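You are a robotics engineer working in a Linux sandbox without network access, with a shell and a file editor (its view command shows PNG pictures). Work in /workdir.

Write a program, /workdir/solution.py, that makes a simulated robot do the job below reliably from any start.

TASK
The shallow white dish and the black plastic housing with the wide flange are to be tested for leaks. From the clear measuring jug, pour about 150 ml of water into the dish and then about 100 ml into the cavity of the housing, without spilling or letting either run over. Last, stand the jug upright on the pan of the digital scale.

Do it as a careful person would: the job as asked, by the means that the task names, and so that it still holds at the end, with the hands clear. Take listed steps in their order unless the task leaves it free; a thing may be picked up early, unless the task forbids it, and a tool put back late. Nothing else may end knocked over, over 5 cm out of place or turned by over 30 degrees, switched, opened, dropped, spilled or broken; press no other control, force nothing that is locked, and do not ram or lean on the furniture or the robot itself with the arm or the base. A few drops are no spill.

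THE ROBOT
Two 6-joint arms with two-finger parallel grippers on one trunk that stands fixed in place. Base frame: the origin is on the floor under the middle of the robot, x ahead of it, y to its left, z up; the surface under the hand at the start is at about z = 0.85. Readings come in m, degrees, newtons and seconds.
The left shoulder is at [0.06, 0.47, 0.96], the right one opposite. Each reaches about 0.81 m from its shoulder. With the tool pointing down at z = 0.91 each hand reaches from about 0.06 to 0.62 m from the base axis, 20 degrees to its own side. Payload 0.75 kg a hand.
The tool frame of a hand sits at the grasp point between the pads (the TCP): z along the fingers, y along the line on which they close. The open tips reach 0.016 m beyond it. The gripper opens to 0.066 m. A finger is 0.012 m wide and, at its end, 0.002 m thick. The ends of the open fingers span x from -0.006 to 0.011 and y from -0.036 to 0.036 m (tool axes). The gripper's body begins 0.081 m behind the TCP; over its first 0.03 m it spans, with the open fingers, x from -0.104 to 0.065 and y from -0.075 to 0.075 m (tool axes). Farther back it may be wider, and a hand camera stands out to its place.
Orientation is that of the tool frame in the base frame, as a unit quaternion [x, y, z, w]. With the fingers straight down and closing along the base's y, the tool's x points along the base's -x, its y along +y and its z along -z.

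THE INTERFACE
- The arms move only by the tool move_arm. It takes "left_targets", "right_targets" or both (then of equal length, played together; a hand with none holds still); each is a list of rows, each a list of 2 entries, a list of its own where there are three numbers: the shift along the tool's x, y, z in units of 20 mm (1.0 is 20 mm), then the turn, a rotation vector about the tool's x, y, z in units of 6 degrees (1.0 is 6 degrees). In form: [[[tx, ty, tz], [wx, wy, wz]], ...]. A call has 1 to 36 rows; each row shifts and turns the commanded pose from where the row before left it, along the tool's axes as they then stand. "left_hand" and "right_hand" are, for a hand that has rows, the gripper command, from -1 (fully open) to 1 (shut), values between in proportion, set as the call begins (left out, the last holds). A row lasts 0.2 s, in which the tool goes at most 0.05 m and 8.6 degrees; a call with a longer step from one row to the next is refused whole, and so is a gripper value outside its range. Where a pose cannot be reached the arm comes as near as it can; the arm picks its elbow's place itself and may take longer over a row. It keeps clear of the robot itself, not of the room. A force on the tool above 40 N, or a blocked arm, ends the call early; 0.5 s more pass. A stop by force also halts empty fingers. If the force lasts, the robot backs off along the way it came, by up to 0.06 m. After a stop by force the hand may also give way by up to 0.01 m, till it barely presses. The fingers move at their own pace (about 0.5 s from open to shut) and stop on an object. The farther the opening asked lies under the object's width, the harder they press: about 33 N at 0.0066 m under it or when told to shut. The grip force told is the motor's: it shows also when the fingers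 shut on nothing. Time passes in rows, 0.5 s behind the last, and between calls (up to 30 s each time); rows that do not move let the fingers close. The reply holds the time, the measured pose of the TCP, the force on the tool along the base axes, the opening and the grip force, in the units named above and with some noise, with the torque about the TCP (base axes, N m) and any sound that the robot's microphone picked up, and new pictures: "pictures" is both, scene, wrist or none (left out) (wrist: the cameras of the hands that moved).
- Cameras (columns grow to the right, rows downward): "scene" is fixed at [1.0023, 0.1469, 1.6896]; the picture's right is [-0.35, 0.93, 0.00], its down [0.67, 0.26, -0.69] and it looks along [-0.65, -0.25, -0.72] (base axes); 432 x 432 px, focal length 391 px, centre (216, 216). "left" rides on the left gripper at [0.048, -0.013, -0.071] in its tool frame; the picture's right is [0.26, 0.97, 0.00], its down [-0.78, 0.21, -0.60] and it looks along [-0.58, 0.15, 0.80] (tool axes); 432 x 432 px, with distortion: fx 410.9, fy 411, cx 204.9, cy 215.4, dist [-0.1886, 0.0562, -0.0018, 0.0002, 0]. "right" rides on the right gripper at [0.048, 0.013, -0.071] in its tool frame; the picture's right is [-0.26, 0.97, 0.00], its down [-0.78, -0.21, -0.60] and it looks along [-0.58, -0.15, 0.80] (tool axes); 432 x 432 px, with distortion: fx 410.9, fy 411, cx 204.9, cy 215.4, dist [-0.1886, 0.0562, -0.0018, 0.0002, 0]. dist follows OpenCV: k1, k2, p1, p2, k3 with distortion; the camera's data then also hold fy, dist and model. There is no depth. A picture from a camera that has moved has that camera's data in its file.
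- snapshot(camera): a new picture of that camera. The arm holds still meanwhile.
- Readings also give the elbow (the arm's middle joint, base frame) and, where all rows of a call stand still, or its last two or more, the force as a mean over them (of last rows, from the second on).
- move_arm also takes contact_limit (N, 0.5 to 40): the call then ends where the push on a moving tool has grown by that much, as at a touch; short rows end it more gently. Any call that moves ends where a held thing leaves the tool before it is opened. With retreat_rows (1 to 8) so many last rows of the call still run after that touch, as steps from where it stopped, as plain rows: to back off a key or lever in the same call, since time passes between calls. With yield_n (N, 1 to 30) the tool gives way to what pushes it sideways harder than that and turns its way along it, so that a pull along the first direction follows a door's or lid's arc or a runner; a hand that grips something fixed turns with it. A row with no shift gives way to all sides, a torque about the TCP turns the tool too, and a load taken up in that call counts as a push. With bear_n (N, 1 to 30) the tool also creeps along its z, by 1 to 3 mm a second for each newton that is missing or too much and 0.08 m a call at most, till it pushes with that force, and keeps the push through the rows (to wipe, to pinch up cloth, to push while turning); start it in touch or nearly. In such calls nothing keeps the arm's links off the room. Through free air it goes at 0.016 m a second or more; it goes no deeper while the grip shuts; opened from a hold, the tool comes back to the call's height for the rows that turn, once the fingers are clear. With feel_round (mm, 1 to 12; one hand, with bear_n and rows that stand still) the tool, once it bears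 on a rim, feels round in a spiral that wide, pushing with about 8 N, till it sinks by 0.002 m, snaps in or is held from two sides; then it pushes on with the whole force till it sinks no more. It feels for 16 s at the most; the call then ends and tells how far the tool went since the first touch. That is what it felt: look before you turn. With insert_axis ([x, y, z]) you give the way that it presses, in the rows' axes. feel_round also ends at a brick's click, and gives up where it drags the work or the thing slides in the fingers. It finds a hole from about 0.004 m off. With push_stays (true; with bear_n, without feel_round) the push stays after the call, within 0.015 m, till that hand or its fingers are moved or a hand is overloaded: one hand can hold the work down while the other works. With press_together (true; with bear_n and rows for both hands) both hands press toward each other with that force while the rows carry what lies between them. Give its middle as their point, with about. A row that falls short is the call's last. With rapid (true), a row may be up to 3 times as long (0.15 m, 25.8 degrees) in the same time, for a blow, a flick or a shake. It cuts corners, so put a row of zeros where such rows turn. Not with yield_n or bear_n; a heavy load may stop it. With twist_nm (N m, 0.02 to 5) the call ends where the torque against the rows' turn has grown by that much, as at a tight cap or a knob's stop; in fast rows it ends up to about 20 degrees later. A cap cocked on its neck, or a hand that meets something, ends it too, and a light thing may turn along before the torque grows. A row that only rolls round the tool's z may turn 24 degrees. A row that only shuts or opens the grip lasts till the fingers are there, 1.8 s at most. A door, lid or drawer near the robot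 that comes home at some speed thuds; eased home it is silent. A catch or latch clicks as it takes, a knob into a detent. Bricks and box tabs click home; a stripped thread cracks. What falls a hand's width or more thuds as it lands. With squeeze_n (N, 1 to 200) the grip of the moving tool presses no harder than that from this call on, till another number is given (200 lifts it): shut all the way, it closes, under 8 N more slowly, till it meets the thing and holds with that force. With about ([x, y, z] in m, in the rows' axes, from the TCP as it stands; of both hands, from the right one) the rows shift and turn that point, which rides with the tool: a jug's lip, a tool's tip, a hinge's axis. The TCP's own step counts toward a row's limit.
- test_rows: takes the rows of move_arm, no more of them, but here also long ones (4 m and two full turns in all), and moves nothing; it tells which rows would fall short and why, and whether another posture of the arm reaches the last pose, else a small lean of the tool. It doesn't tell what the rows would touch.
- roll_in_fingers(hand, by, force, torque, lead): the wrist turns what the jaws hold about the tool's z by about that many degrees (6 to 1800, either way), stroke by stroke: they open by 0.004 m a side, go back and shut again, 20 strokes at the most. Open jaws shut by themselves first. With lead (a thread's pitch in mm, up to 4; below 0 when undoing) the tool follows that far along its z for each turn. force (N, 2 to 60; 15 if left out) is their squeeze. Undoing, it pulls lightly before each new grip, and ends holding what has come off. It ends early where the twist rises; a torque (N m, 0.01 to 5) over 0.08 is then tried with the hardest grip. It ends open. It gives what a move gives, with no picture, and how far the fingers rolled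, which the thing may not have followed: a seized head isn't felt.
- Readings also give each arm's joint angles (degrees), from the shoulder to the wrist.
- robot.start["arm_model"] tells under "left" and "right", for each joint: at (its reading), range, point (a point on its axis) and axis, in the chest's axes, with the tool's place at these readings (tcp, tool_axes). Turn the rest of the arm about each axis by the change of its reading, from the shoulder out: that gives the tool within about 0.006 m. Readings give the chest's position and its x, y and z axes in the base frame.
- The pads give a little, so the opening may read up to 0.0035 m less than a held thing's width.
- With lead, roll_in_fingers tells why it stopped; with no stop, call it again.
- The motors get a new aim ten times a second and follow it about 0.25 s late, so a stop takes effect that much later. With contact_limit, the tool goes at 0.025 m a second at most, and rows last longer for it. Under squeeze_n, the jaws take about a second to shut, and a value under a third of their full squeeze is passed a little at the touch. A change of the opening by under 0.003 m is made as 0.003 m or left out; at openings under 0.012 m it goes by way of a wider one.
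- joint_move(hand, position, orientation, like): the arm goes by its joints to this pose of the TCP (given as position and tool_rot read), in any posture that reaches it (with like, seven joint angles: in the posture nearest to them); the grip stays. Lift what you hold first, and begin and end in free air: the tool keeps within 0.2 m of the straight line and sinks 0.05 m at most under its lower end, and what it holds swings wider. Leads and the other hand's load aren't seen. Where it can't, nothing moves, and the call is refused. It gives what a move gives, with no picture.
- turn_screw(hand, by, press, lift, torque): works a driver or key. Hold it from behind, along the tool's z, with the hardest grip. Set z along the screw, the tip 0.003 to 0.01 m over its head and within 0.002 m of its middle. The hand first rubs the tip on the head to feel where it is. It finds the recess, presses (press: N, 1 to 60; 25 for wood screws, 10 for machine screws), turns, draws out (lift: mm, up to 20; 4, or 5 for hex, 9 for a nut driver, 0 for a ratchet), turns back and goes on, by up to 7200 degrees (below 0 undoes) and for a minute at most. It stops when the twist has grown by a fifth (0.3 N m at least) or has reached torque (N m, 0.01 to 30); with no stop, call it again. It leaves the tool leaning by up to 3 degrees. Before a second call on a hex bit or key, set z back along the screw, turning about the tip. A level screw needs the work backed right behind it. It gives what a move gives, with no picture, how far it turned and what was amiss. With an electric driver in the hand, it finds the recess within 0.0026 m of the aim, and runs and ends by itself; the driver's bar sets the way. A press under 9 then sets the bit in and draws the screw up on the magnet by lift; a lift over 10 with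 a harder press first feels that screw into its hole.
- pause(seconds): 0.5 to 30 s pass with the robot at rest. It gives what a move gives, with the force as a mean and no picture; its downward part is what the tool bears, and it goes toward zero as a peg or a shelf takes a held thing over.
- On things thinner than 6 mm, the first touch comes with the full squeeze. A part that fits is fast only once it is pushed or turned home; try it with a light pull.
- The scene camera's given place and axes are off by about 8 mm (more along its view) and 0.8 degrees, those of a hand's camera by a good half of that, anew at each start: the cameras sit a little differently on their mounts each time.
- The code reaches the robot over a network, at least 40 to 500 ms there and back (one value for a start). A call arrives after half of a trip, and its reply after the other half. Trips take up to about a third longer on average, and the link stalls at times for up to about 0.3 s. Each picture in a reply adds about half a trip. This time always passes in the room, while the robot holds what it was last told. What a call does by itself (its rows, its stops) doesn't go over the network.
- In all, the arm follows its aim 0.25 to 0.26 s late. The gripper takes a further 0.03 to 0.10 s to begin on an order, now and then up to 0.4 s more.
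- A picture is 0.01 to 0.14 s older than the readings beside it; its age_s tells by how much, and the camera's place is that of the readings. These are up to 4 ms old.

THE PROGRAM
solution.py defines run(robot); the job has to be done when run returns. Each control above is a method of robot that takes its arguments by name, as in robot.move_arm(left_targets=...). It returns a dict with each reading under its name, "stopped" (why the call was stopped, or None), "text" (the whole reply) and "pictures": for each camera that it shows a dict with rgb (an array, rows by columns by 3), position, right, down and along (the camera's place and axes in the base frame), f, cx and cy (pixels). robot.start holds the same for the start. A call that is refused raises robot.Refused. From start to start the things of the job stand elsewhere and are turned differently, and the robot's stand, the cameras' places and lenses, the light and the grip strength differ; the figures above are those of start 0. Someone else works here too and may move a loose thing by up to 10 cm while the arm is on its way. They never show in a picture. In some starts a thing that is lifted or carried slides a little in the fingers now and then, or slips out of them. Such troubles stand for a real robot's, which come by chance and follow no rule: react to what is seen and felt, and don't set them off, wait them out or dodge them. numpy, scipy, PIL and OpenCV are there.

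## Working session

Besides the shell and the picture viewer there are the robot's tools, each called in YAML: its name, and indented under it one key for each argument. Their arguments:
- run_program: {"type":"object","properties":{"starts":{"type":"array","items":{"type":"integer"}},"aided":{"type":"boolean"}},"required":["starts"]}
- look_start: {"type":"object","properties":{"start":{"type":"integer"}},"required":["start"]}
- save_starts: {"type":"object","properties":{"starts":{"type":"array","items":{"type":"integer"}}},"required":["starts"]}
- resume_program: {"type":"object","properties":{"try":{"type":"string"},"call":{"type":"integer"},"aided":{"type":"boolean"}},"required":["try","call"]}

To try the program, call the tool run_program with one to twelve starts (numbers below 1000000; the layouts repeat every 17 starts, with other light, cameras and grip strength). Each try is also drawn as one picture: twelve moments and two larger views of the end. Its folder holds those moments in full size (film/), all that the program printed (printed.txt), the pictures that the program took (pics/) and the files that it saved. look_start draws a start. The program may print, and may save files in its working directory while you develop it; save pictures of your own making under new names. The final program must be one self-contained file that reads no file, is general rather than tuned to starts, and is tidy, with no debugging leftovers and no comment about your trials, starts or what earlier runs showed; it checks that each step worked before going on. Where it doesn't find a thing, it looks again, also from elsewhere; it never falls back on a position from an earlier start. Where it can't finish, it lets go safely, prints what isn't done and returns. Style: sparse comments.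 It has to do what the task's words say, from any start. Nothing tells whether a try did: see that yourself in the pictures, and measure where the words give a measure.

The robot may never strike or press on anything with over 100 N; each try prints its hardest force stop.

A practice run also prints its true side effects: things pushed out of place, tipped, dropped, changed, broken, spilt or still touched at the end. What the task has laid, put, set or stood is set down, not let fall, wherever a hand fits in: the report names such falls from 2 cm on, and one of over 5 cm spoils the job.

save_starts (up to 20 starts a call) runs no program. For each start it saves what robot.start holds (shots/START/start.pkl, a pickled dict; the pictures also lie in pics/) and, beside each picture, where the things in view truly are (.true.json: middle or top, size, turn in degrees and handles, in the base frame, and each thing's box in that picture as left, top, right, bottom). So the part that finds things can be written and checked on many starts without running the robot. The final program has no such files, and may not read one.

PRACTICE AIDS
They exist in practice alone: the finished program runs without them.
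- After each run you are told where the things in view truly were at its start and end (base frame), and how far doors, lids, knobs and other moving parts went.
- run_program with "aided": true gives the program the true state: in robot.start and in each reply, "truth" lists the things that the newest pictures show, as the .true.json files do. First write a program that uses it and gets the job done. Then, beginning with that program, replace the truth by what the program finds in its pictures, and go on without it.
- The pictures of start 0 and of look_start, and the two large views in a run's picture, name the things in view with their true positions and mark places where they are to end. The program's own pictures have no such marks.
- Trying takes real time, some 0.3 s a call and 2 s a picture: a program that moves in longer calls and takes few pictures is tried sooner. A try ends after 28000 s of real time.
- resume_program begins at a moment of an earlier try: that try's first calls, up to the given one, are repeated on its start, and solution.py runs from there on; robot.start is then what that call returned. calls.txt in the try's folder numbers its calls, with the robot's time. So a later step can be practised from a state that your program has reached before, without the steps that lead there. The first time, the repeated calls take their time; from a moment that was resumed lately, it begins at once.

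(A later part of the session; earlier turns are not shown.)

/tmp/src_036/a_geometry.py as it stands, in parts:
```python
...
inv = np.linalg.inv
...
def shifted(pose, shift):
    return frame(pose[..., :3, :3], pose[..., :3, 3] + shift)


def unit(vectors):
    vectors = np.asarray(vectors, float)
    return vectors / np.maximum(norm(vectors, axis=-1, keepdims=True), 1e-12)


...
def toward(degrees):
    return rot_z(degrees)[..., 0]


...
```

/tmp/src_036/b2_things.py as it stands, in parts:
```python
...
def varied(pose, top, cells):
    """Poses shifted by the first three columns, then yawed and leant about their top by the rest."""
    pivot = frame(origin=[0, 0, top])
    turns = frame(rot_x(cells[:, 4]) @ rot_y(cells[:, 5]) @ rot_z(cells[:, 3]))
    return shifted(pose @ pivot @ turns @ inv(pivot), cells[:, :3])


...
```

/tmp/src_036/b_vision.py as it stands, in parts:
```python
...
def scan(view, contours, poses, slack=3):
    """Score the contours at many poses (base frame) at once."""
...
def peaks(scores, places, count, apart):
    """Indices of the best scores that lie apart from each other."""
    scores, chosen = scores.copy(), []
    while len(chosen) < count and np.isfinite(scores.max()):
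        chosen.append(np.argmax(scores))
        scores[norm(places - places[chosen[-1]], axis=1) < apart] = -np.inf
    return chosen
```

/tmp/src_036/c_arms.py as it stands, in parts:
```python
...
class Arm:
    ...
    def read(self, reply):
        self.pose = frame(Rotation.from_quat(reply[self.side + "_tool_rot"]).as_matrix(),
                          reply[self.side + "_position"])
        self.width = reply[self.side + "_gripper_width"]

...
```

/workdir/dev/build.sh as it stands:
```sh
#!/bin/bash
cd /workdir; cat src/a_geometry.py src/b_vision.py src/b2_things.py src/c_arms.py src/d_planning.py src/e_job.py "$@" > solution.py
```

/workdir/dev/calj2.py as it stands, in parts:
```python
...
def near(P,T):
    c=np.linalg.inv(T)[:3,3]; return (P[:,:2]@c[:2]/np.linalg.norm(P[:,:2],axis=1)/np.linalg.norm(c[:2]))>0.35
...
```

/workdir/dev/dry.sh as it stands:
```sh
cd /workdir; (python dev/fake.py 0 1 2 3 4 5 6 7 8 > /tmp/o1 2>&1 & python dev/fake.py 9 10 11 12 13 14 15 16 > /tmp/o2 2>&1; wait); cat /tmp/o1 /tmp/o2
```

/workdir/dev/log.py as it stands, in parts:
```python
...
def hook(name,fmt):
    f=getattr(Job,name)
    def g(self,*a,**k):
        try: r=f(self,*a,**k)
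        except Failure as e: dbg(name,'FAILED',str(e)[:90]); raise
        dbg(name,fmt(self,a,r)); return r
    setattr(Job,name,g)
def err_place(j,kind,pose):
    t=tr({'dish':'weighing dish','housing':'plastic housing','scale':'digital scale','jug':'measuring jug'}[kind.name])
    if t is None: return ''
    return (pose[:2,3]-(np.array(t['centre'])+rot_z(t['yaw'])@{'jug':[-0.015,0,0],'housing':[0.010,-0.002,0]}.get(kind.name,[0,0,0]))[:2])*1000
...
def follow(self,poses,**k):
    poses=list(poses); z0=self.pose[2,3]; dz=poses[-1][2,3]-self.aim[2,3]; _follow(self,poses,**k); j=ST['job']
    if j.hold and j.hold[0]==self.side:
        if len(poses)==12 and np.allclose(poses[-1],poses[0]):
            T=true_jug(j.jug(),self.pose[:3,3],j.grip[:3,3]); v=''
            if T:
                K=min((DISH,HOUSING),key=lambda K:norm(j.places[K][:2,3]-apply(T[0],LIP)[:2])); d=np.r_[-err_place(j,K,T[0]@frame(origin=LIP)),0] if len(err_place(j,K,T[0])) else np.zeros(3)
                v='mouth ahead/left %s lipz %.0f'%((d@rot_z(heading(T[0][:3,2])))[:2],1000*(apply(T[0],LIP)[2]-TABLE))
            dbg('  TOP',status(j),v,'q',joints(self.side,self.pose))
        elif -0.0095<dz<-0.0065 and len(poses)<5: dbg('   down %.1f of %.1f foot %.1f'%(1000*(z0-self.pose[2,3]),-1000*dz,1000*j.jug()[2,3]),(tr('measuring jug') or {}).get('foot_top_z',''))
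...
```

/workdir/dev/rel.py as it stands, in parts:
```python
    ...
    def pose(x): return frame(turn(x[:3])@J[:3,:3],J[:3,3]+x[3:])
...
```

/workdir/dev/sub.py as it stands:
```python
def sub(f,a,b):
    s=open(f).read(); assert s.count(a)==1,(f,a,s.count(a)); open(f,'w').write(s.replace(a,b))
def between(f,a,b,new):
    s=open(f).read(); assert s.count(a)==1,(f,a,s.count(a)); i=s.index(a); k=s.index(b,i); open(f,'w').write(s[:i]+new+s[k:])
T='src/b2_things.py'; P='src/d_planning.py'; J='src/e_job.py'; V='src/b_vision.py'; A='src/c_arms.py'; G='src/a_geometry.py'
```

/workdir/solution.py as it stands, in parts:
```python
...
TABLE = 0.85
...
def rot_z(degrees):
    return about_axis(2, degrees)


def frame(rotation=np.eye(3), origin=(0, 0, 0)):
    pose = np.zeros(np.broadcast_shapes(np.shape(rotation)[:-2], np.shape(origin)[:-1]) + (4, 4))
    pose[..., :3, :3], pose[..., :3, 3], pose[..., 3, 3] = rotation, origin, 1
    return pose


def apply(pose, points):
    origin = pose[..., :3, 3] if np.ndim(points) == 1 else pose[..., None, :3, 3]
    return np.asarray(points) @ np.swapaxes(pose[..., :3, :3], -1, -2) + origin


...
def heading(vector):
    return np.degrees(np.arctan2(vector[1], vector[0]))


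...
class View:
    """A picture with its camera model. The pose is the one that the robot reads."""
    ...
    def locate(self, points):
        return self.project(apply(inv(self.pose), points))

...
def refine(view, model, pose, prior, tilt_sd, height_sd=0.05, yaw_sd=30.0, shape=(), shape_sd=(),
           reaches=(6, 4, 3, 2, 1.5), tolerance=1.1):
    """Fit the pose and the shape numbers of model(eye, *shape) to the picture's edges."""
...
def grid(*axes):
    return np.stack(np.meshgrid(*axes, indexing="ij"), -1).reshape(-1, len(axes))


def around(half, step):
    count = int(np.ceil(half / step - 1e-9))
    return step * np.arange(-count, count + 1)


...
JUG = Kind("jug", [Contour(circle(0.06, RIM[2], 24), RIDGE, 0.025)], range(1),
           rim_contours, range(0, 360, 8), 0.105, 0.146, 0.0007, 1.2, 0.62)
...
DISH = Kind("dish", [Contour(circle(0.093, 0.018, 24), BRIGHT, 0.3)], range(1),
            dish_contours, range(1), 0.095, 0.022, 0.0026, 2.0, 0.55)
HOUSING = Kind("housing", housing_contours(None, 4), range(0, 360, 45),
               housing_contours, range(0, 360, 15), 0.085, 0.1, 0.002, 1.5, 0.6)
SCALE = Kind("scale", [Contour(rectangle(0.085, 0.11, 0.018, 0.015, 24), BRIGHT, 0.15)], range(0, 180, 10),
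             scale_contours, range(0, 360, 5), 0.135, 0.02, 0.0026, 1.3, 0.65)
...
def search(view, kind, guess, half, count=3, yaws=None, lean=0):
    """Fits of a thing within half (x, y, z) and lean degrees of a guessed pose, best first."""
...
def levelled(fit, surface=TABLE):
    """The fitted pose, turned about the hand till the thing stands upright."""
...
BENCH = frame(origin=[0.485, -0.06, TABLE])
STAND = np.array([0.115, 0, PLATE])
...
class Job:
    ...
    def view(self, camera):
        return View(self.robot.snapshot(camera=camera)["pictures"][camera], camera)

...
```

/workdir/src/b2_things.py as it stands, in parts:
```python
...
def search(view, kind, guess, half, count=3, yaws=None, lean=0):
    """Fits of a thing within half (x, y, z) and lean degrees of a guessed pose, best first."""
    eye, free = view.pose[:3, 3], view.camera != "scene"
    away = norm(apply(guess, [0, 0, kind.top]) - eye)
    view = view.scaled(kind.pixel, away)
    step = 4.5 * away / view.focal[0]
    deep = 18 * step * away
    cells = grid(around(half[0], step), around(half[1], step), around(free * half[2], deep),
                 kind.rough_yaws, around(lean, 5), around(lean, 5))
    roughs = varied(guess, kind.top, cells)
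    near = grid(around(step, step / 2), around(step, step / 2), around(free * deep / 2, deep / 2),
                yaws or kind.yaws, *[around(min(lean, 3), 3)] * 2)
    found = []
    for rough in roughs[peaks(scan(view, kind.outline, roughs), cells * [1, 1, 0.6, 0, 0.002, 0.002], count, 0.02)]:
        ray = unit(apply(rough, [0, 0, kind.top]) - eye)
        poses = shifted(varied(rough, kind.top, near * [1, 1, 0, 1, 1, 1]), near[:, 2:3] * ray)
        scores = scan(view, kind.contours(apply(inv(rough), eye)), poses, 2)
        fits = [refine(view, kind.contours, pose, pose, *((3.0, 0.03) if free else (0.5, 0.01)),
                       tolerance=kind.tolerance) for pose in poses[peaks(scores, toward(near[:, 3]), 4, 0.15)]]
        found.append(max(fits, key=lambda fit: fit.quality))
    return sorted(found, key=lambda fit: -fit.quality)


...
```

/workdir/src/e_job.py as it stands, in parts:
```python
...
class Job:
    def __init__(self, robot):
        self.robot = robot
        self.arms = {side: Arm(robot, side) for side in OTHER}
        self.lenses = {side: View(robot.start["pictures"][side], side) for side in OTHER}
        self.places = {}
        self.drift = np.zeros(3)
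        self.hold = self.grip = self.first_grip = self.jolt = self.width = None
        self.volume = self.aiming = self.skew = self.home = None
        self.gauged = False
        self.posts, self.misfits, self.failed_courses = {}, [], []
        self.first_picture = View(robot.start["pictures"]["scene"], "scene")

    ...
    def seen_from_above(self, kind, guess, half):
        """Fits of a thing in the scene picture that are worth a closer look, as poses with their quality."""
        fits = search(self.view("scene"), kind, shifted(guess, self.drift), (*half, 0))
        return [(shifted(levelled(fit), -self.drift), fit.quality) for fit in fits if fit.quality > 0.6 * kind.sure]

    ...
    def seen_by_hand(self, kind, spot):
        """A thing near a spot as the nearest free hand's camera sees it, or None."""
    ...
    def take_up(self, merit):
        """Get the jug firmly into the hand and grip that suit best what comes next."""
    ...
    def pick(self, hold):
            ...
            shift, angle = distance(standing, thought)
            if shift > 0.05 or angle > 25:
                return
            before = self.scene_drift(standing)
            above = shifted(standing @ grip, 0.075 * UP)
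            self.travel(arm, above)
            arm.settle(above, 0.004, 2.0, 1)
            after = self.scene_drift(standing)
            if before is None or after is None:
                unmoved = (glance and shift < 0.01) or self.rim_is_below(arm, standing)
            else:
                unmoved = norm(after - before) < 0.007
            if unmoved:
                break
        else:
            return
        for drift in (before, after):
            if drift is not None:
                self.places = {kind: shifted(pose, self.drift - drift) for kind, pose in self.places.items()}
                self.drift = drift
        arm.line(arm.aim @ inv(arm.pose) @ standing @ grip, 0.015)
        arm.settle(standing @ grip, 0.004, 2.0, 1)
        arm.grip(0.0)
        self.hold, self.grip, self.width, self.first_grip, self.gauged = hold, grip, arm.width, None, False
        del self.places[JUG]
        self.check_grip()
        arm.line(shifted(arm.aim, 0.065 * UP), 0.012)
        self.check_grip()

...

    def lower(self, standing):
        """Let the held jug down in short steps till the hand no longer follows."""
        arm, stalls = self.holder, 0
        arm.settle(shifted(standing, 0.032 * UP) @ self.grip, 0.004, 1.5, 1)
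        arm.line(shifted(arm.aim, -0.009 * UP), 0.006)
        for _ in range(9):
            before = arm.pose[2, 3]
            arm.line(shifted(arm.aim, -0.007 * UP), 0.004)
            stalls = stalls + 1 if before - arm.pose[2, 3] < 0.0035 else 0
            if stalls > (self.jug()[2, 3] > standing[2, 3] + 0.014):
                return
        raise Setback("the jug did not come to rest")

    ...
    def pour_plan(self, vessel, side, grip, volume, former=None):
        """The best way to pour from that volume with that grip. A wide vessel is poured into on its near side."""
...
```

View /tmp/a.png

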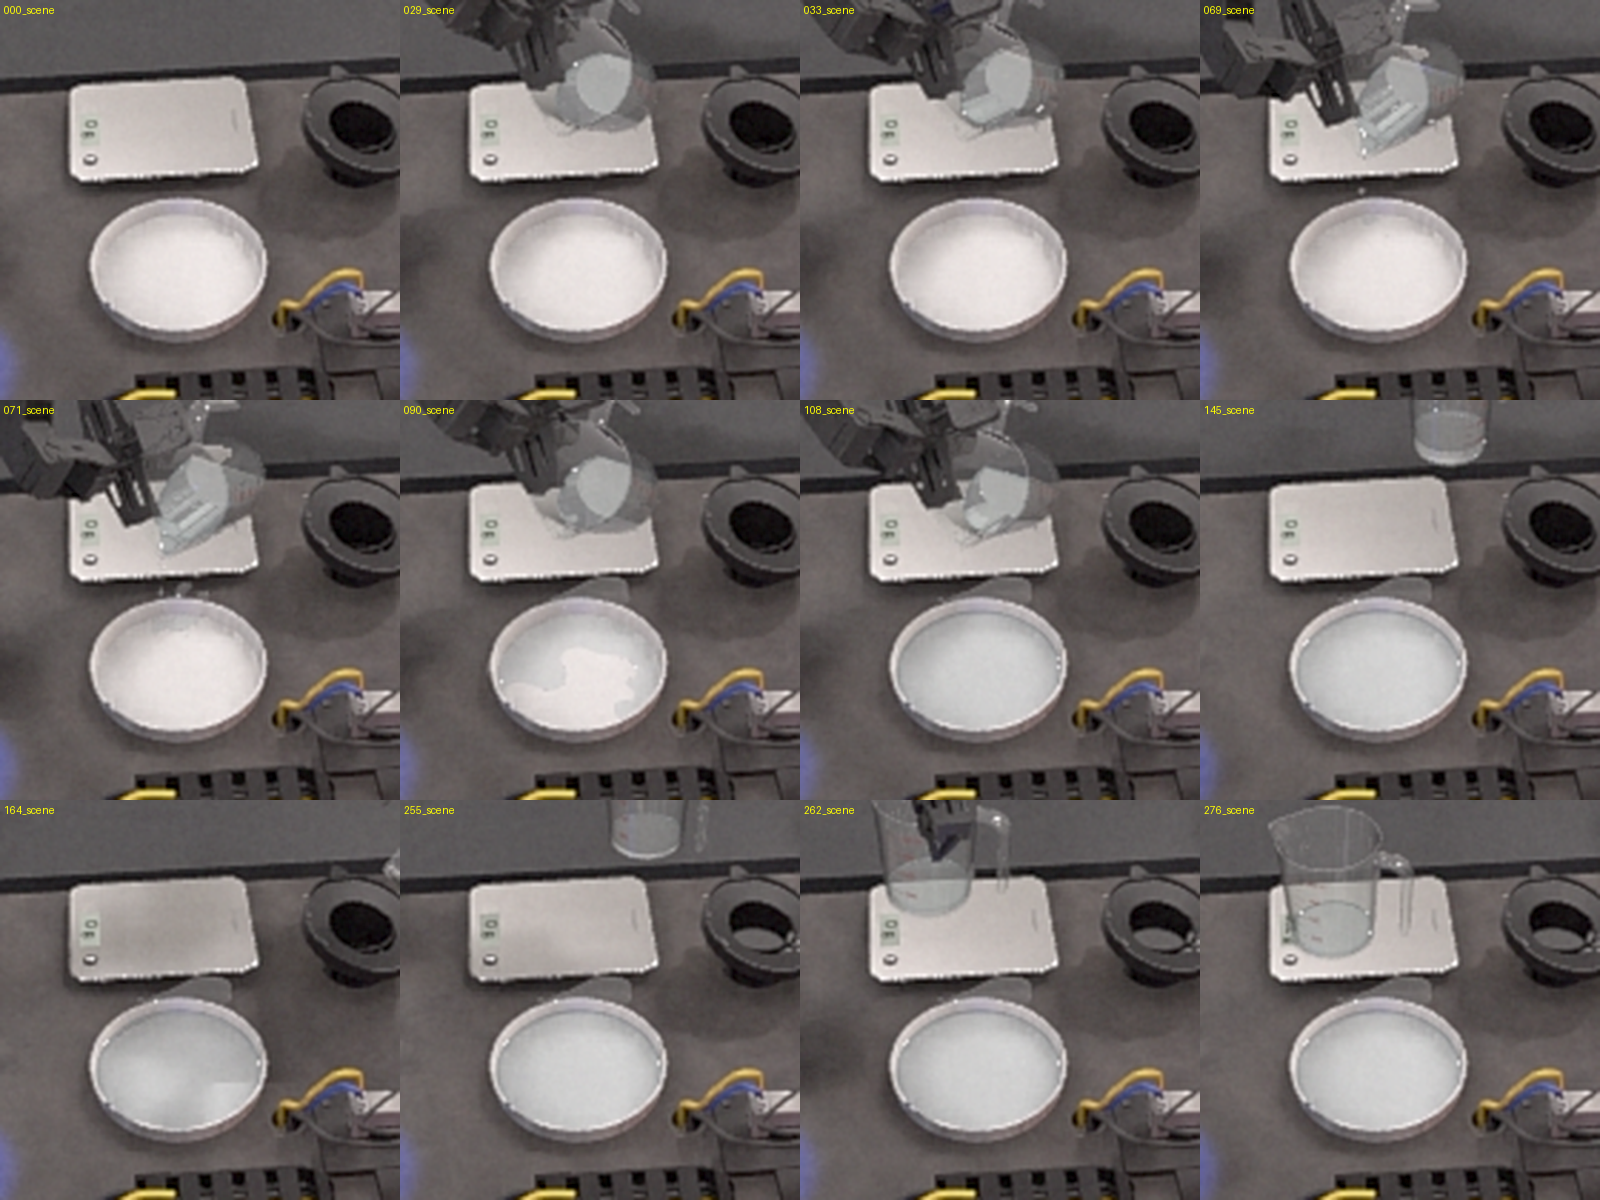

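```bash
cd /workdir && cat > /tmp/sv.py <<'E'
import sys,json,glob,numpy as np
from PIL import Image
sys.path.insert(0,'/workdir')
from solution import *
np.set_printoptions(precision=1,suppress=True)
def load(run,name):
    d=json.load(open(f'{run}/pics/{name}.json')); d['rgb']=np.array(Image.open(f'{run}/pics/{name}.png').convert('RGB')); return View(d,name.split('_')[1])
run='runs/038_start223'
v=load(run,'000_scene'); print(v.pose[:3,3]*1000,v.focal)
truth=dict(jug=[0.443-0.015*np.cos(np.radians(47)),-0.46-0.015*np.sin(np.radians(47))],dish=[0.549,-0.12],housing=[0.4+0.01,0.102],scale=[0.325,-0.125])
for kind in (JUG,SCALE,DISH,HOUSING):
    F=search(v,kind,BENCH,(0.215,0.56,0)); f=F[0]; p=levelled(f)
    print(kind.name,'q %.2f'%f.quality,f.support,'err',1000*(p[:2,3]-truth[kind.name]),'yaw %.0f'%heading(p[:3,0]))
for name in ('145_scene','148_scene','253_scene','255_scene'):
    g=frame(origin=STAND); f=search(load(run,name),JUG,g,(0.05,0.05,0),2)[0]; print(name,'%.2f'%f.quality,1000*(f.pose[:3,3]-STAND))
for name in ('007_scene','010_scene'):
    g=frame(origin=[*truth['jug'],TABLE]); f=search(load(run,name),JUG,g,(0.05,0.05,0),2)[0]; print(name,'%.2f'%f.quality,1000*(f.pose[:3,3]-g[:3,3]))
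for name in ('262_scene','275_scene','276_scene'):
    for f in search(load(run,name),SCALE,frame(origin=[0.325,-0.125,TABLE]),(0.13,0.13,0))[:1]: print(name,'%.2f'%f.quality,f.support,1000*(levelled(f)[:2,3]-truth['scale']),'yaw %.0f'%heading(f.pose[:3,0]))
E
python /tmp/sv.py; grep -h "scene_drift" runs/03[2-7]*/dbg.txt | awk '{print $4,$5,$6}' | tr '\n' ';' | cut -c1-3000; echo; grep -h "TOP" runs/03[2-7]*/dbg.txt | grep -o "mouth ahead/left.*lipz [0-9]*" | tr '\n' ';' | sed 's/mouth ahead\/left//g'
```

```text
[1436.1 -173.3 1864.9] [435.1 435.1]
jug q 0.51 [0.5] err [-43.2  -0.6] yaw 45
scale q 0.81 [1. 0.] err [-39.8   3.6] yaw 179
dish q 0.96 [1.] err [-42.1   2. ] yaw -3
housing q 0.93 [1.  0.9] err [-36.3   6.3] yaw 53
145_scene 0.74 [-18.9  13.    8.7]
148_scene 0.76 [-22.   13.1   6.7]
253_scene 0.64 [-42.5  12.5   0.5]
255_scene 0.50 [-44.8  12.4  -1.4]
007_scene 0.50 [-31.9   2.2  11. ]
010_scene 0.42 [-35.1   1.7   8. ]
262_scene 0.82 [0.8 1. ] [-42.8   3.8] yaw -1
275_scene 0.89 [0.9 1. ] [-41.2   3.7] yaw -1
276_scene 0.86 [0.8 1. ] [-41.3   3.7] yaw -1
[32.9 25.8 0.;[32.6 25.9 0.;[20.8 2.1 0.;[20.8 2.2 0.;[21.9 5.6 0.;[21.4 5.3 0.;[-1.6 6.2 0.;[-1.6 5.6 0.;[-7.5 6.5 0.;[-7.5 6.5 0.;[10.9 -2.4 0.;[10.9 -2.3 0.;[17.5 -0.5 0.;[17.5 -0.4 0.;[9.7 1.1 0.;[9.7 1.2 0.;[-1.7 -0.8 0.;[-1.7 -0.8 0.;[10.7 -2.7 0.;[10.7 -2.3 0.;[13.8 2.7 0.;None  ;None  ;None  ;None  ;None  ;[24.9 -5.8 0.;[25. -5.8 0.;[-10.4 10.5 0.;[-9.9 10.6 0.;[-10.6 6.1 0.;[-10.6 6.2 0.;[-18.2 15.7 0.;[-17.9 15.5 0.;[-7. -2.8 0.;[-6.9 -2.9 0.;[-25.9 -2. 0.;[-26.2 -1.4 0.;[ 2.1 -5.1;None  ;[14.3 -8.6 0.;[14.2 -8.5 0.;[12.4 -7. 0.;[12.1 -7. 0.;[-15.2 2.2 0.;[-15.3 2.9 0.;[-20.3 6.2 0.;[-20.2 6.3 0.;[-21.1 6.1 0.;[-20.9 6.3 0.;[-21.1 5.9 0.;[-21. 5.7 0.;[-17.6 4.4 0.;[-17.4 4.4 0.;[-6.6 11.6 0.;None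  ;[-8.4 12.6 0.;[-8.7 12.3 0.;[-11.1 10.5 0.;None  ;[0.8 4.5 0.;[0.8 4.5 0.;[3.3 5.2 0.;[3.3 5.2 0.;[ 1.3 10.1;[ 1.4 10.;[ 1.8 13.3;[ 1.7 13.3;[-3.8 7.8 0.;None  ;[ 5.3 -19.9;[ 5.4 -19.9;[ -1.4 -23.;[ -1.7 -22.9;[ -3.2 -30.4;None  ;[ 1.2 -15.;[ 1.4 -15.;[ 2.8 -4.7;[ 3. -4.6;None  ;None  ;[-7.2 -5.2 0.;[-7.2 -5.2 0.;[1.3 3.5 0.;[1.4 3.8 0.;[2.3 4.4 0.;[2.1 4.2 0.;None  ;[2.3 3.4 0.;[-1.1 8.6 0.;[-1.1 8.7 0.;[0.2 8.3 0.;None  ;[-18.9 -4. 0.;[-18.8 -4. 0.;[-3.8 7.7 0.;[-3.8 7.8 0.;[-6.5 11.1 0.;[-6.4 11.1 0.;[16. -5.6 0.;[16.1 -5.6 0.;[ 28.2 -11.7;[ 28.1 -11.7;[30. -5. 0.];[30. -5. 0.];[ 18.9 -13.5;[ 18.8 -13.5;[28.9 -5.7 0.;[28.7 -5.6 0.;[-0.9 8.4 0.;[-1. 8.4 0.;[-18.9 -4. 0.;[-18.8 -4. 0.;[-3.4 7.2 0.;[-3.3 7.1 0.;[-5.1 10.8 0.;[-4.9 10.7 0.;[-2.6 4.4 0.;None  ;[-0.7 8.6 0.;[-0.8 8.6 0.;[-0.9 8.4 0.;[-1. 8.4 0.;[-0.2 15.5 0.;None  ;[-4.5 18.5 0.;None  ;None  ;None  ;None  ;None  ;None  ;None  ;[10.8 13.7 0.;[10.9 13.6 0.;[19.1 1.3 0.;[19.1 1.2 0.;[18.8 -0. 0.;[18.7 -0. 0.;[18.7 0.6 0.;[18.7 0.6 0.;[22.5 0.8 0.;None  ;[13. -1.1 0.;None  ;[13.8 16.6 0.;[13.8 16.6 0.;[30.3 5.3 0.;[30.1 5.4 0.;

 [14.3 32.7] lipz 93; [ 6.9 37.8] lipz 97; [27.8  0.3] lipz 109; [29.1 54.7] lipz 106; [14.4 -6.4] lipz 118; [ 42.3 -39.6] lipz 100; [ 42.1 -40.1] lipz 78; [ 9.9 -7.2] lipz 122; [ 18.  -49.6] lipz 114; [ 10.1 -48.5] lipz 118; [29.1 -8.4] lipz 117; [39.2 25.7] lipz 73; [24.3 -2.2] lipz 115; [ 0.1 51.8] lipz 107; [16.3 -2.6] lipz 113; [ 17.1 -20.2] lipz 114; [ 16.9 -35.8] lipz 96; [20.8 -1.3] lipz 121; [11.1 25.1] lipz 103; [34.3 -8.5] lipz 113; [-5.1 39.7] lipz 124; [26.3 -9.2] lipz 113; [ 28.2 -25.2] lipz 78; [19.1 13.7] lipz 116; [ 21.  -32.3] lipz 99; [32.8  1.9] lipz 115; [35.3 -5.2] lipz 97; [24.6 -0.4] lipz 120; [18.9 20.5] lipz 105; [19.1 19. ] lipz 113; [21.7  8. ] lipz 98; [23.1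  2.4] lipz 96; [37.4 -1.7] lipz 113; [33.6 -7.1] lipz 103; [35.1 -4.5] lipz 106; [ 30.3 -36.5] lipz 109; [ 34.7 -32.3] lipz 85; [ 36.2 -25.2] lipz 72; [ 25.  -15.7] lipz 109; [ 34.4 -14.9] lipz 111; [ 32.2 -19.1] lipz 118; [14.7 -9.4] lipz 124; [ 31.3 -14.8] lipz 118; [ 31.2 -20.9] lipz 111; [  8.4 -10.6] lipz 124; [ 32.9 -20. ] lipz 112; [ 32.3 -44.7] lipz 97; [20.2 -6.9] lipz 108; [23.3 -3.7] lipz 116; [ 27.  -23.4] lipz 96; [ 25.6 -18.8] lipz 80; [ 24.1 -36.5] lipz 111; [ 30.1 -26.3] lipz 86; [ 31.7 -24.7] lipz 83; [ 23. -16.] lipz 116; [ 26.2 -17.5] lipz 103; [ 26.1 -23. ] lipz 80; [ 29.1 -23.7] lipz 95; [ 30.8 -20.4] lipz 76; [32.  -3.1] lipz 116; [ 28.8 -14.3] lipz 133; [ 35.4 -10.5] lipz 113; [ 12.5 -42.5] lipz 126; [ 17.8 -37.2] lipz 117; [ 11.2 -40.1] lipz 101; [ 17.4 -37.4] lipz 96; [ 13.7 -14.3] lipz 151; [ 42.6 -28.3] lipz 79; [21.7 -7.7] lipz 127;
```

View /workdir/runs/038_start223/pics/000_scene.png

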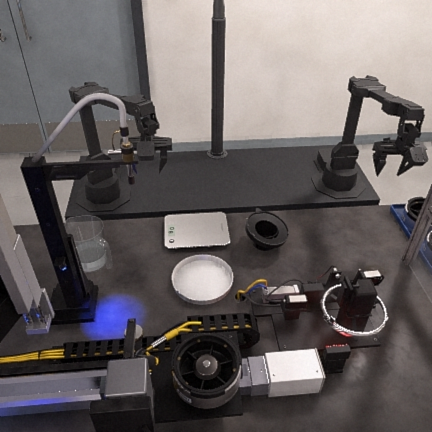

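```bash
cd /workdir && cat > /tmp/sc.py <<'E'
import sys,json,glob,numpy as np
from PIL import Image
from multiprocessing import Pool
sys.path.insert(0,'/workdir')
from solution import *
np.set_printoptions(precision=2,suppress=True)
def load(p):
    d=json.load(open(p[:-4]+'.json')); d['rgb']=np.array(Image.open(p).convert('RGB')); return View(d,'scene')
P={}
for p in sorted(glob.glob('runs/0[23]*/pics/000_scene.png')+glob.glob('shots/*/pics/*scene.png')):
    j=json.load(open(p[:-4]+'.json'))
    if 'position' in j and not ('runs' in p and 'from' in p): P[tuple(j['position'])]=p
def one(p):
    v=load(p); f=search(v,SCALE,BENCH,(0.215,0.56,0))[0]
    g=f.pose@frame(rot_z(180)); r=refine(f.view,scale_contours,g,g,0.5,0.01,tolerance=SCALE.tolerance)
    def dark(pose,pts):
        return map_coordinates(f.view.gray,f.view.locate(apply(pose,pts)).T[::-1],order=1)
    strip=grid(around(0.066,0.003),-0.086+around(0.009,0.003),[0.018])
    def rough(pose):
        a=dark(pose,strip).reshape(-1,7); return np.mean(np.abs(a-gaussian_filter1d(a,6,axis=0,mode='nearest')))
    a,b=rough(f.pose),rough(g)
    if abs(heading(f.pose[:3,0]))>90: a,b=b,a
    return p,heading(f.pose[:3,0]),f.quality,f.support,r.support,a,b
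with Pool(2) as pool: R=pool.map(one,list(P.values()))
print(len(R))
for r in R:
    if abs(r[1])>20 or r[3][1]<0.5 or r[4][1]>0.3 or r[5]<2*r[6]: print(r[0],'yaw %.0f q %.2f'%r[1:3],r[3],r[4],'rough %.3f %.3f'%r[5:])
print(np.sort([r[5]/r[6] for r in R])[:20])
E
time python /tmp/sc.py; for f in runs/0[23]*/dbg.txt; do grep -m2 scene_drift $f | grep -c None | tr '\n' ' '; done
```

```text
84
runs/024_start60/pics/000_scene.png yaw 0 q 0.96 [0.97 0.88] [0.97 0.  ] rough 0.133 0.067
runs/032_start115/pics/000_scene.png yaw -0 q 0.98 [0.97 1.  ] [0.97 0.01] rough 0.129 0.087
runs/035_start135/pics/000_scene.png yaw -0 q 0.87 [0.87 0.85] [0.86 0.43] rough 0.097 0.144
runs/038_start217/pics/000_scene.png yaw 1 q 0.99 [0.99 0.99] [0.99 0.52] rough 0.083 0.091
runs/038_start222/pics/000_scene.png yaw -0 q 0.92 [0.91 1.  ] [0.91 0.22] rough 0.126 0.139
runs/038_start223/pics/000_scene.png yaw 179 q 0.81 [0.99 0.  ] [0.89 1.  ] rough 0.076 0.008
shots/15/pics/000_scene.png yaw -1 q 0.99 [0.99 1.  ] [0.99 0.  ] rough 0.082 0.047
[0.68 0.91 0.91 1.48 1.76 1.99 2.35 3.08 3.43 3.61 3.71 3.87 4.   4.05
 4.26 4.32 4.36 4.4  4.89 4.92]
0 1 0 0 0 1 1 2 0 0 0 0 2 0 0 0 2 0 0 0 0 1 0 0 0 0 0 0 0 2 0 0 1 0 1 0 0 0 0 0 0 0 0 0 0 0 0 real	0m30.119s
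user	0m54.996s
sys	0m1.602s
```

```bash
cd /workdir && cp -r src /tmp/src_038 && python - <<'E'
exec(open('dev/sub.py').read())
between(T,'''    found = []
    for rough in roughs''','''    return sorted(found''','''
    def fitted(pose):
        return refine(view, kind.contours, pose, pose, *((3.0, 0.03) if free else (0.5, 0.01)),
                      tolerance=kind.tolerance)

    found = []
    for rough in roughs[peaks(scan(view, kind.outline, roughs), cells * [1, 1, 0.6, 0, 0.002, 0.002], count, 0.02)]:
        ray = unit(apply(rough, [0, 0, kind.top]) - eye)
        poses = shifted(varied(rough, kind.top, near * [1, 1, 0, 1, 1, 1]), near[:, 2:3] * ray)
        scores = scan(view, kind.contours(apply(inv(rough), eye)), poses, 2)
        best = max(map(fitted, poses[peaks(scores, toward(near[:, 3]), 4, 0.15)]), key=lambda fit: fit.quality)
        if kind is SCALE:
            best = max(best, fitted(best.pose @ frame(rot_z(180))), key=lambda fit: fit.quality)
        found.append(best)
''')
sub(J,'''        self.drift = np.zeros(3)
''','''        self.drift, self.drift_sought = np.zeros(3), False
''')
sub(J,'''            if before is None or after is None:
                unmoved''','''            if before is None and after is None and not self.drift_sought:
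                return self.drift_by_hand()
            if before is None or after is None:
                unmoved''')
sub(J,'''        for drift in (before, after):
            if drift is not None:
                self.places = {kind: shifted(pose, self.drift - drift) for kind, pose in self.places.items()}
                self.drift = drift
''','''        for drift in (before, after):
            if drift is not None:
                self.take_drift(drift)
''')
sub(J,'''    def lower(self, standing):
''','''    def drift_by_hand(self):
        """Where the jug is hidden from the scene camera, compare its view of other things with a hand's."""
        drifts = []
        for kind in (SCALE, DISH):
            place = self.seen_by_hand(kind, self.places[kind][:3, 3])
            if place is not None:
                drifts += [self.drift + (pose - place)[:3, 3]
                           for pose, quality in self.seen_from_above(kind, place, (0.06, 0.06))[:1] if quality > 0.5]
        self.take_drift(np.mean(drifts or [self.drift], 0))

    def take_drift(self, drift):
        for kind in self.places.keys() - {JUG}:
            self.places[kind] = shifted(self.places[kind], self.drift - drift)
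        self.drift, self.drift_sought = drift, True

    def lower(self, standing):
''')
E
cat > dev/nodrift.py <<'E'


# ---- dev: the jug is hidden from the scene camera; stop after the pick
_sd=Job.scene_drift
def sd(j,s): _sd(j,s); return None
Job.scene_drift=sd
hook('seen_by_hand',lambda j,a,r:(a[0].name,None if r is None else err_place(j,a[0],r)))
hook('drift_by_hand',lambda j,a,r:(j.drift*1000,[(k.name,err_place(j,k,p)) for k,p in j.places.items()]))
def measure(j): raise SystemExit
def fill(j,v):
    j.take_up(lambda *way: j.pour_plan(v,*way,330).merit); raise StopIteration
Job.fill=fill
_run2=run
def run(robot):
    try: _run2(robot)
    except StopIteration: pass
E
sh dev/build.sh; python /tmp/sv.py | head -5; sh dev/build.sh dev/log.py && sh dev/dry.sh 2>&1 | sed 's/.*| dish/dish/' | cut -c1-100; sh dev/build.sh dev/log.py dev/nodrift.py
```

```text
[1436.1 -173.3 1864.9] [435.1 435.1]
jug q 0.51 [0.5] err [-43.2  -0.6] yaw 45
scale q 0.91 [0.9 1. ] err [-42.2   3.8] yaw -1
dish q 0.96 [1.] err [-42.1   2. ] yaw -3
housing q 0.93 [1.  0.9] err [-36.3   6.3] yaw 53
dish: 158 ml housing: 103 ml Done. | t 293 pics 68 calls 184 cpu 5
dish: 152 ml housing: 104 ml Done. | t 334 pics 78 calls 209 cpu 6
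dish: 157 ml housing: 102 ml Done. | t 292 pics 68 calls 184 cpu 5
dish: 154 ml housing: 104 ml Done. | t 418 pics 103 calls 264 cpu 7
dish: 161 ml housing: 104 ml Done. | t 297 pics 64 calls 177 cpu 5
dish: 156 ml housing: 102 ml Done. | t 306 pics 62 calls 176 cpu 5
dish: 154 ml housing: 104 ml Done. | t 374 pics 85 calls 230 cpu 7
dish: 161 ml housing: 104 ml Done. | t 261 pics 65 calls 167 cpu 4
dish: 155 ml housing: 101 ml Done. | t 286 pics 56 calls 161 cpu 5
dish: 156 ml housing: 102 ml Done. | t 305 pics 66 calls 180 cpu 5
dish: 156 ml housing: 101 ml Done. | t 287 pics 60 calls 169 cpu 5
dish: 160 ml housing: 104 ml Done. | t 292 pics 68 calls 184 cpu 5
dish: 153 ml housing: 100 ml Done. | t 295 pics 66 calls 180 cpu 5
dish: 154 ml housing: 102 ml Done. | t 401 pics 93 calls 245 cpu 7
dish: 148 ml housing: 104 ml Done. | t 343 pics 79 calls 212 cpu 6
dish: 155 ml housing: 101 ml Done. | t 247 pics 55 calls 147 cpu 5
dish: 159 ml housing: 104 ml Done. | t 286 pics 64 calls 176 cpu 5
```

run_program:
  starts: [223,212,216,219,211,209]
  aided: true

```text
start 223: the program ran to its end; ended at 92 s after 47 calls; force stops 0; side effects: jug is still touched; picture: runs/039_start223/film.png
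truly, at the start (base frame, m): measuring jug middle [0.443, -0.46, 0.922], turned 47.0 degrees; weighing dish middle [0.549, -0.12, 0.861], turned -96.0 degrees; plastic housing middle [0.4, 0.102, 0.9], turned 15.0 degrees; digital scale pan top [0.325, -0.107, 0.868], turned 0.0 degrees; digital scale tare button middle [0.38, -0.211, 0.869], slid to -0.0 (shut 0.0, open 0.002); digital scale middle [0.325, -0.125, 0.859], turned 0.0 degrees; round part middle [0.349, 0.691, 0.884], turned -150.0 degrees; round part middle [0.515, 0.691, 0.884], turned -160.0 degrees; infeed tray middle [0.43, 0.773, 0.862], turned -90.0 degrees
truly, at the end (base frame, m): measuring jug middle [0.121, -0.017, 0.947], turned -76.0 degrees; weighing dish middle [0.549, -0.12, 0.861], turned -96.0 degrees; plastic housing middle [0.4, 0.102, 0.9], turned 15.0 degrees; digital scale pan top [0.325, -0.107, 0.868], turned 0.0 degrees; digital scale middle [0.325, -0.125, 0.859], turned 0.0 degrees; round part middle [0.349, 0.691, 0.884], turned -150.0 degrees; round part middle [0.515, 0.691, 0.884], turned -160.0 degrees; digital scale tare button middle [0.38, -0.211, 0.869], slid to -0.0 (shut 0.0, open 0.002); infeed tray middle [0.43, 0.773, 0.862], turned -90.0 degrees
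truly, parts that move: digital scale tare button slides from 0 (shut) to 2 (open) mm: -0 at the start, -0 to -0 on the way, -0 at the end; gauge button slides from 0 (shut) to 4 (open) mm: -0 at the start, -0 to -0 on the way, -0 at the end; left stake button slides from 0 (shut) to 4 (open) mm: -0 at the start, -0 to -0 on the way, -0 at the end; last chain link turns from -4 (shut) to 46 (open) degrees: -0 at the start, -0 to -0 on the way, -0 at the end; clamp switch turns from 0 (shut) to 60 (open) degrees: 0 at the start, 0 to 0 on the way, 0 at the end; twelfth chain link turns from -4 (shut) to 46 (open) degrees: -0 at the start, -0 to -0 on the way, -0 at the end; eleventh chain link turns from -4 (shut) to 46 (open) degrees: -0 at the start, -0 to -0 on the way, -0 at the end; first chain link turns from -4 (shut) to 46 (open) degrees: 1.5 at the start, 1.5 to 1.5 on the way, 1.5 at the end

start 212: the program ran to its end; ended at 50 s after 23 calls; force stops 0; side effects: jug is still touched; picture: runs/039_start212/film.png
truly, at the start (base frame, m): measuring jug middle [0.405, -0.527, 0.922], turned -102.0 degrees; weighing dish middle [0.567, -0.241, 0.861], turned 148.0 degrees; plastic housing middle [0.37, 0.179, 0.9], turned -98.0 degrees; digital scale pan top [0.325, -0.187, 0.868], turned 0.0 degrees; digital scale tare button middle [0.38, -0.291, 0.869], slid to -0.0 (shut 0.0, open 0.002); digital scale middle [0.325, -0.205, 0.859], turned 0.0 degrees; round part middle [0.349, 0.641, 0.884], turned -150.0 degrees; round part middle [0.516, 0.641, 0.884], turned -160.0 degrees; infeed tray middle [0.43, 0.723, 0.862], turned -90.0 degrees; round part middle [0.349, 0.808, 0.884], turned -135.0 degrees
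truly, at the end (base frame, m): measuring jug middle [0.404, -0.531, 0.973], turned -101.0 degrees; weighing dish middle [0.567, -0.241, 0.861], turned 148.0 degrees; plastic housing middle [0.37, 0.179, 0.9], turned -98.0 degrees; digital scale pan top [0.325, -0.187, 0.868], turned 0.0 degrees; left stake button middle [0.614, -0.79, 0.915], slid to -0.0 (shut 0.0, open 0.004); round part middle [0.349, 0.641, 0.884], turned -150.0 degrees; clamp switch middle [0.603, -0.84, 0.922], turned to 0.0 degrees (shut 0.0, open 60.0); round part middle [0.516, 0.641, 0.884], turned -160.0 degrees; digital scale middle [0.325, -0.205, 0.859], turned 0.0 degrees; infeed tray middle [0.43, 0.723, 0.862], turned -90.0 degrees; round part middle [0.349, 0.808, 0.884], turned -135.0 degrees
truly, parts that move: digital scale tare button slides from 0 (shut) to 2 (open) mm: -0 at the start, -0 to -0 on the way, -0 at the end; gauge button slides from 0 (shut) to 4 (open) mm: -0 at the start, -0 to -0 on the way, -0 at the end; left stake button slides from 0 (shut) to 4 (open) mm: -0 at the start, -0 to -0 on the way, -0 at the end; last chain link turns from -4 (shut) to 46 (open) degrees: -0 at the start, -0 to -0 on the way, -0 at the end; clamp switch turns from 0 (shut) to 60 (open) degrees: 0 at the start, 0 to 0 on the way, 0 at the end; twelfth chain link turns from -4 (shut) to 46 (open) degrees: -0 at the start, -0 to -0 on the way, -0 at the end; swing clamp turns from 0 (shut) to 90 (open) degrees: 0 at the start, 0 to 0 on the way, 0 at the end; first chain link turns from -4 (shut) to 46 (open) degrees: 1.5 at the start, 1.5 to 1.5 on the way, 1.5 at the end

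start 216: the program ran to its end; ended at 49 s after 24 calls; force stops 0; side effects: jug is still touched; picture: runs/039_start216/film.png
truly, at the start (base frame, m): measuring jug middle [0.43, -0.274, 0.922], turned -148.0 degrees; weighing dish middle [0.511, -0.027, 0.861], turned -90.0 degrees; plastic housing middle [0.397, 0.226, 0.9], turned 156.0 degrees; digital scale pan top [0.325, -0.014, 0.868], turned 0.0 degrees; digital scale tare button middle [0.38, -0.118, 0.869], slid to -0.0 (shut 0.0, open 0.002); digital scale middle [0.325, -0.032, 0.859], turned 0.0 degrees
truly, at the end (base frame, m): measuring jug middle [0.429, -0.274, 0.965], turned -146.0 degrees; weighing dish middle [0.511, -0.027, 0.861], turned -90.0 degrees; plastic housing middle [0.397, 0.226, 0.9], turned 156.0 degrees; digital scale pan top [0.325, -0.014, 0.868], turned 0.0 degrees; digital scale tare button middle [0.38, -0.118, 0.869], slid to -0.0 (shut 0.0, open 0.002); digital scale middle [0.325, -0.032, 0.859], turned 0.0 degrees; ninth chain link middle [0.774, -0.125, 0.861], turned to 0.0 degrees (shut -4.0, open 46.0); first chain link middle [0.774, -0.065, 0.933], turned to 1.5 degrees (shut -4.0, open 46.0); eighth chain link middle [0.774, -0.095, 0.861], turned to 0.0 degrees (shut -4.0, open 46.0)
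truly, parts that move: digital scale tare button slides from 0 (shut) to 2 (open) mm: -0 at the start, -0 to -0 on the way, -0 at the end; first chain link turns from -4 (shut) to 46 (open) degrees: 1.5 at the start, 1.5 to 1.5 on the way, 1.5 at the end; twelfth chain link turns from -4 (shut) to 46 (open) degrees: -0 at the start, -0 to -0 on the way, -0 at the end; eleventh chain link turns from -4 (shut) to 46 (open) degrees: -0 at the start, -0 to -0 on the way, -0 at the end; last chain link turns from -4 (shut) to 46 (open) degrees: -0 at the start, -0 to -0 on the way, -0 at the end; tenth chain link turns from -4 (shut) to 46 (open) degrees: 0 at the start, 0 to 0 on the way, 0 at the end; second chain link turns from -4 (shut) to 46 (open) degrees: -1.7 at the start, -1.7 to -1.7 on the way, -1.7 at the end; ninth chain link turns from -4 (shut) to 46 (open) degrees: 0 at the start, 0 to 0 on the way, 0 at the end

start 219: the program ran to its end; ended at 51 s after 25 calls; force stops 0; side effects: jug is still touched; picture: runs/039_start219/film.png
truly, at the start (base frame, m): measuring jug middle [0.399, -0.28, 0.922], turned -156.0 degrees; weighing dish middle [0.581, -0.032, 0.861], turned 179.0 degrees; plastic housing middle [0.358, 0.301, 0.9], turned 36.0 degrees; digital scale pan top [0.325, 0.043, 0.868], turned 0.0 degrees; digital scale tare button middle [0.38, -0.061, 0.869], slid to -0.0 (shut 0.0, open 0.002); digital scale middle [0.325, 0.025, 0.859], turned 0.0 degrees
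truly, at the end (base frame, m): measuring jug middle [0.402, -0.285, 0.967], turned -165.0 degrees; weighing dish middle [0.581, -0.032, 0.861], turned 179.0 degrees; plastic housing middle [0.358, 0.301, 0.9], turned 36.0 degrees; digital scale pan top [0.325, 0.043, 0.868], turned 0.0 degrees; digital scale tare button middle [0.38, -0.061, 0.869], slid to -0.0 (shut 0.0, open 0.002); digital scale middle [0.325, 0.025, 0.859], turned 0.0 degrees; last chain link middle [0.774, -0.145, 0.861], turned to -0.0 degrees (shut -4.0, open 46.0)
truly, parts that move: digital scale tare button slides from 0 (shut) to 2 (open) mm: -0 at the start, -0 to -0 on the way, -0 at the end; last chain link turns from -4 (shut) to 46 (open) degrees: -0 at the start, -0 to -0 on the way, -0 at the end; twelfth chain link turns from -4 (shut) to 46 (open) degrees: -0 at the start, -0 to -0 on the way, -0 at the end; eleventh chain link turns from -4 (shut) to 46 (open) degrees: -0 at the start, -0 to -0 on the way, -0 at the end; swing clamp turns from 0 (shut) to 90 (open) degrees: 0 at the start, 0 to 0 on the way, 0 at the end; tenth chain link turns from -4 (shut) to 46 (open) degrees: 0 at the start, 0 to 0 on the way, 0 at the end; ninth chain link turns from -4 (shut) to 46 (open) degrees: 0 at the start, 0 to 0 on the way, 0 at the end; first chain link turns from -4 (shut) to 46 (open) degrees: 1.5 at the start, 1.5 to 1.5 on the way, 1.5 at the end

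start 211: the program ran to its end; ended at 46 s after 24 calls; force stops 0; side effects: jug is still touched; picture: runs/039_start211/film.png
truly, at the start (base frame, m): measuring jug middle [0.504, -0.264, 0.922], turned -73.0 degrees; weighing dish middle [0.561, -0.034, 0.861], turned -90.0 degrees; plastic housing middle [0.504, 0.206, 0.9], turned 0.0 degrees; digital scale pan top [0.375, -0.021, 0.868], turned 0.0 degrees; digital scale middle [0.375, -0.039, 0.859], turned 0.0 degrees; digital scale tare button middle [0.43, -0.125, 0.869], slid to -0.0 (shut 0.0, open 0.002); gauge button middle [0.59, -0.755, 0.915], slid to -0.0 (shut 0.0, open 0.004); read button middle [0.59, -0.805, 0.915], slid to -0.0 (shut 0.0, open 0.004); count button middle [0.59, -0.855, 0.915], slid to -0.0 (shut 0.0, open 0.004)
truly, at the end (base frame, m): measuring jug middle [0.506, -0.261, 0.959], turned -73.0 degrees; weighing dish middle [0.561, -0.034, 0.861], turned -90.0 degrees; plastic housing middle [0.504, 0.206, 0.9], turned 0.0 degrees; digital scale pan top [0.375, -0.021, 0.868], turned 0.0 degrees; digital scale tare button middle [0.43, -0.125, 0.869], slid to -0.0 (shut 0.0, open 0.002); digital scale middle [0.375, -0.039, 0.859], turned 0.0 degrees; eleventh chain link middle [0.824, -0.185, 0.861], turned to -0.0 degrees (shut -4.0, open 46.0); tenth chain link middle [0.824, -0.155, 0.861], turned to 0.0 degrees (shut -4.0, open 46.0); ninth chain link middle [0.824, -0.125, 0.861], turned to 0.0 degrees (shut -4.0, open 46.0); first chain link middle [0.824, -0.065, 0.933], turned to 1.5 degrees (shut -4.0, open 46.0); eighth chain link middle [0.824, -0.095, 0.861], turned to 0.0 degrees (shut -4.0, open 46.0); seventh chain link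 middle [0.824, -0.065, 0.861], turned to -0.0 degrees (shut -4.0, open 46.0); second chain link middle [0.824, -0.035, 0.933], turned to -1.7 degrees (shut -4.0, open 46.0)
truly, parts that move: digital scale tare button slides from 0 (shut) to 2 (open) mm: -0 at the start, -0 to -0 on the way, -0 at the end; gauge button slides from 0 (shut) to 4 (open) mm: -0 at the start, -0 to -0 on the way, -0 at the end; read button slides from 0 (shut) to 4 (open) mm: -0 at the start, -0 to -0 on the way, -0 at the end; count button slides from 0 (shut) to 4 (open) mm: -0 at the start, -0 to -0 on the way, -0 at the end; last chain link turns from -4 (shut) to 46 (open) degrees: -0 at the start, -0 to -0 on the way, -0 at the end; twelfth chain link turns from -4 (shut) to 46 (open) degrees: -0 at the start, -0 to -0 on the way, -0 at the end; eleventh chain link turns from -4 (shut) to 46 (open) degrees: -0 at the start, -0 to -0 on the way, -0 at the end; tenth chain link turns from -4 (shut) to 46 (open) degrees: 0 at the start, 0 to 0 on the way, 0 at the end

start 209: the program ran to its end; ended at 48 s after 22 calls; force stops 0; side effects: jug is still touched; picture: runs/039_start209/film.png
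truly, at the start (base frame, m): measuring jug middle [0.364, -0.319, 0.922], turned -81.0 degrees; weighing dish middle [0.57, -0.125, 0.861], turned -18.0 degrees; plastic housing middle [0.37, 0.298, 0.9], turned -46.0 degrees; digital scale pan top [0.325, -0.029, 0.868], turned 0.0 degrees; digital scale middle [0.325, -0.047, 0.859], turned 0.0 degrees; digital scale tare button middle [0.38, -0.133, 0.869], slid to -0.0 (shut 0.0, open 0.002)
truly, at the end (base frame, m): measuring jug middle [0.359, -0.317, 0.972], turned -84.0 degrees; weighing dish middle [0.57, -0.125, 0.861], turned -18.0 degrees; plastic housing middle [0.37, 0.298, 0.9], turned -46.0 degrees; digital scale pan top [0.325, -0.029, 0.868], turned 0.0 degrees; digital scale tare button middle [0.38, -0.133, 0.869], slid to -0.0 (shut 0.0, open 0.002); digital scale middle [0.325, -0.047, 0.859], turned 0.0 degrees; last chain link middle [0.774, -0.245, 0.861], turned to -0.0 degrees (shut -4.0, open 46.0); twelfth chain link middle [0.774, -0.215, 0.861], turned to -0.0 degrees (shut -4.0, open 46.0); eleventh chain link middle [0.774, -0.185, 0.861], turned to -0.0 degrees (shut -4.0, open 46.0)
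truly, parts that move: digital scale tare button slides from 0 (shut) to 2 (open) mm: -0 at the start, -0 to -0 on the way, -0 at the end; first chain link turns from -4 (shut) to 46 (open) degrees: 1.5 at the start, 1.5 to 1.5 on the way, 1.5 at the end; second chain link turns from -4 (shut) to 46 (open) degrees: -1.7 at the start, -1.7 to -1.7 on the way, -1.7 at the end; third chain link turns from -4 (shut) to 46 (open) degrees: 44.4 at the start, 44.4 to 44.4 on the way, 44.4 at the end; fourth chain link turns from -4 (shut) to 46 (open) degrees: 45.6 at the start, 45.6 to 45.6 on the way, 45.6 at the end; ninth chain link turns from -4 (shut) to 46 (open) degrees: 0 at the start, 0 to 0 on the way, 0 at the end; eighth chain link turns from -4 (shut) to 46 (open) degrees: 0 at the start, 0 to 0 on the way, 0 at the end; tenth chain link turns from -4 (shut) to 46 (open) degrees: 0 at the start, 0 to 0 on the way, 0 at the end
```

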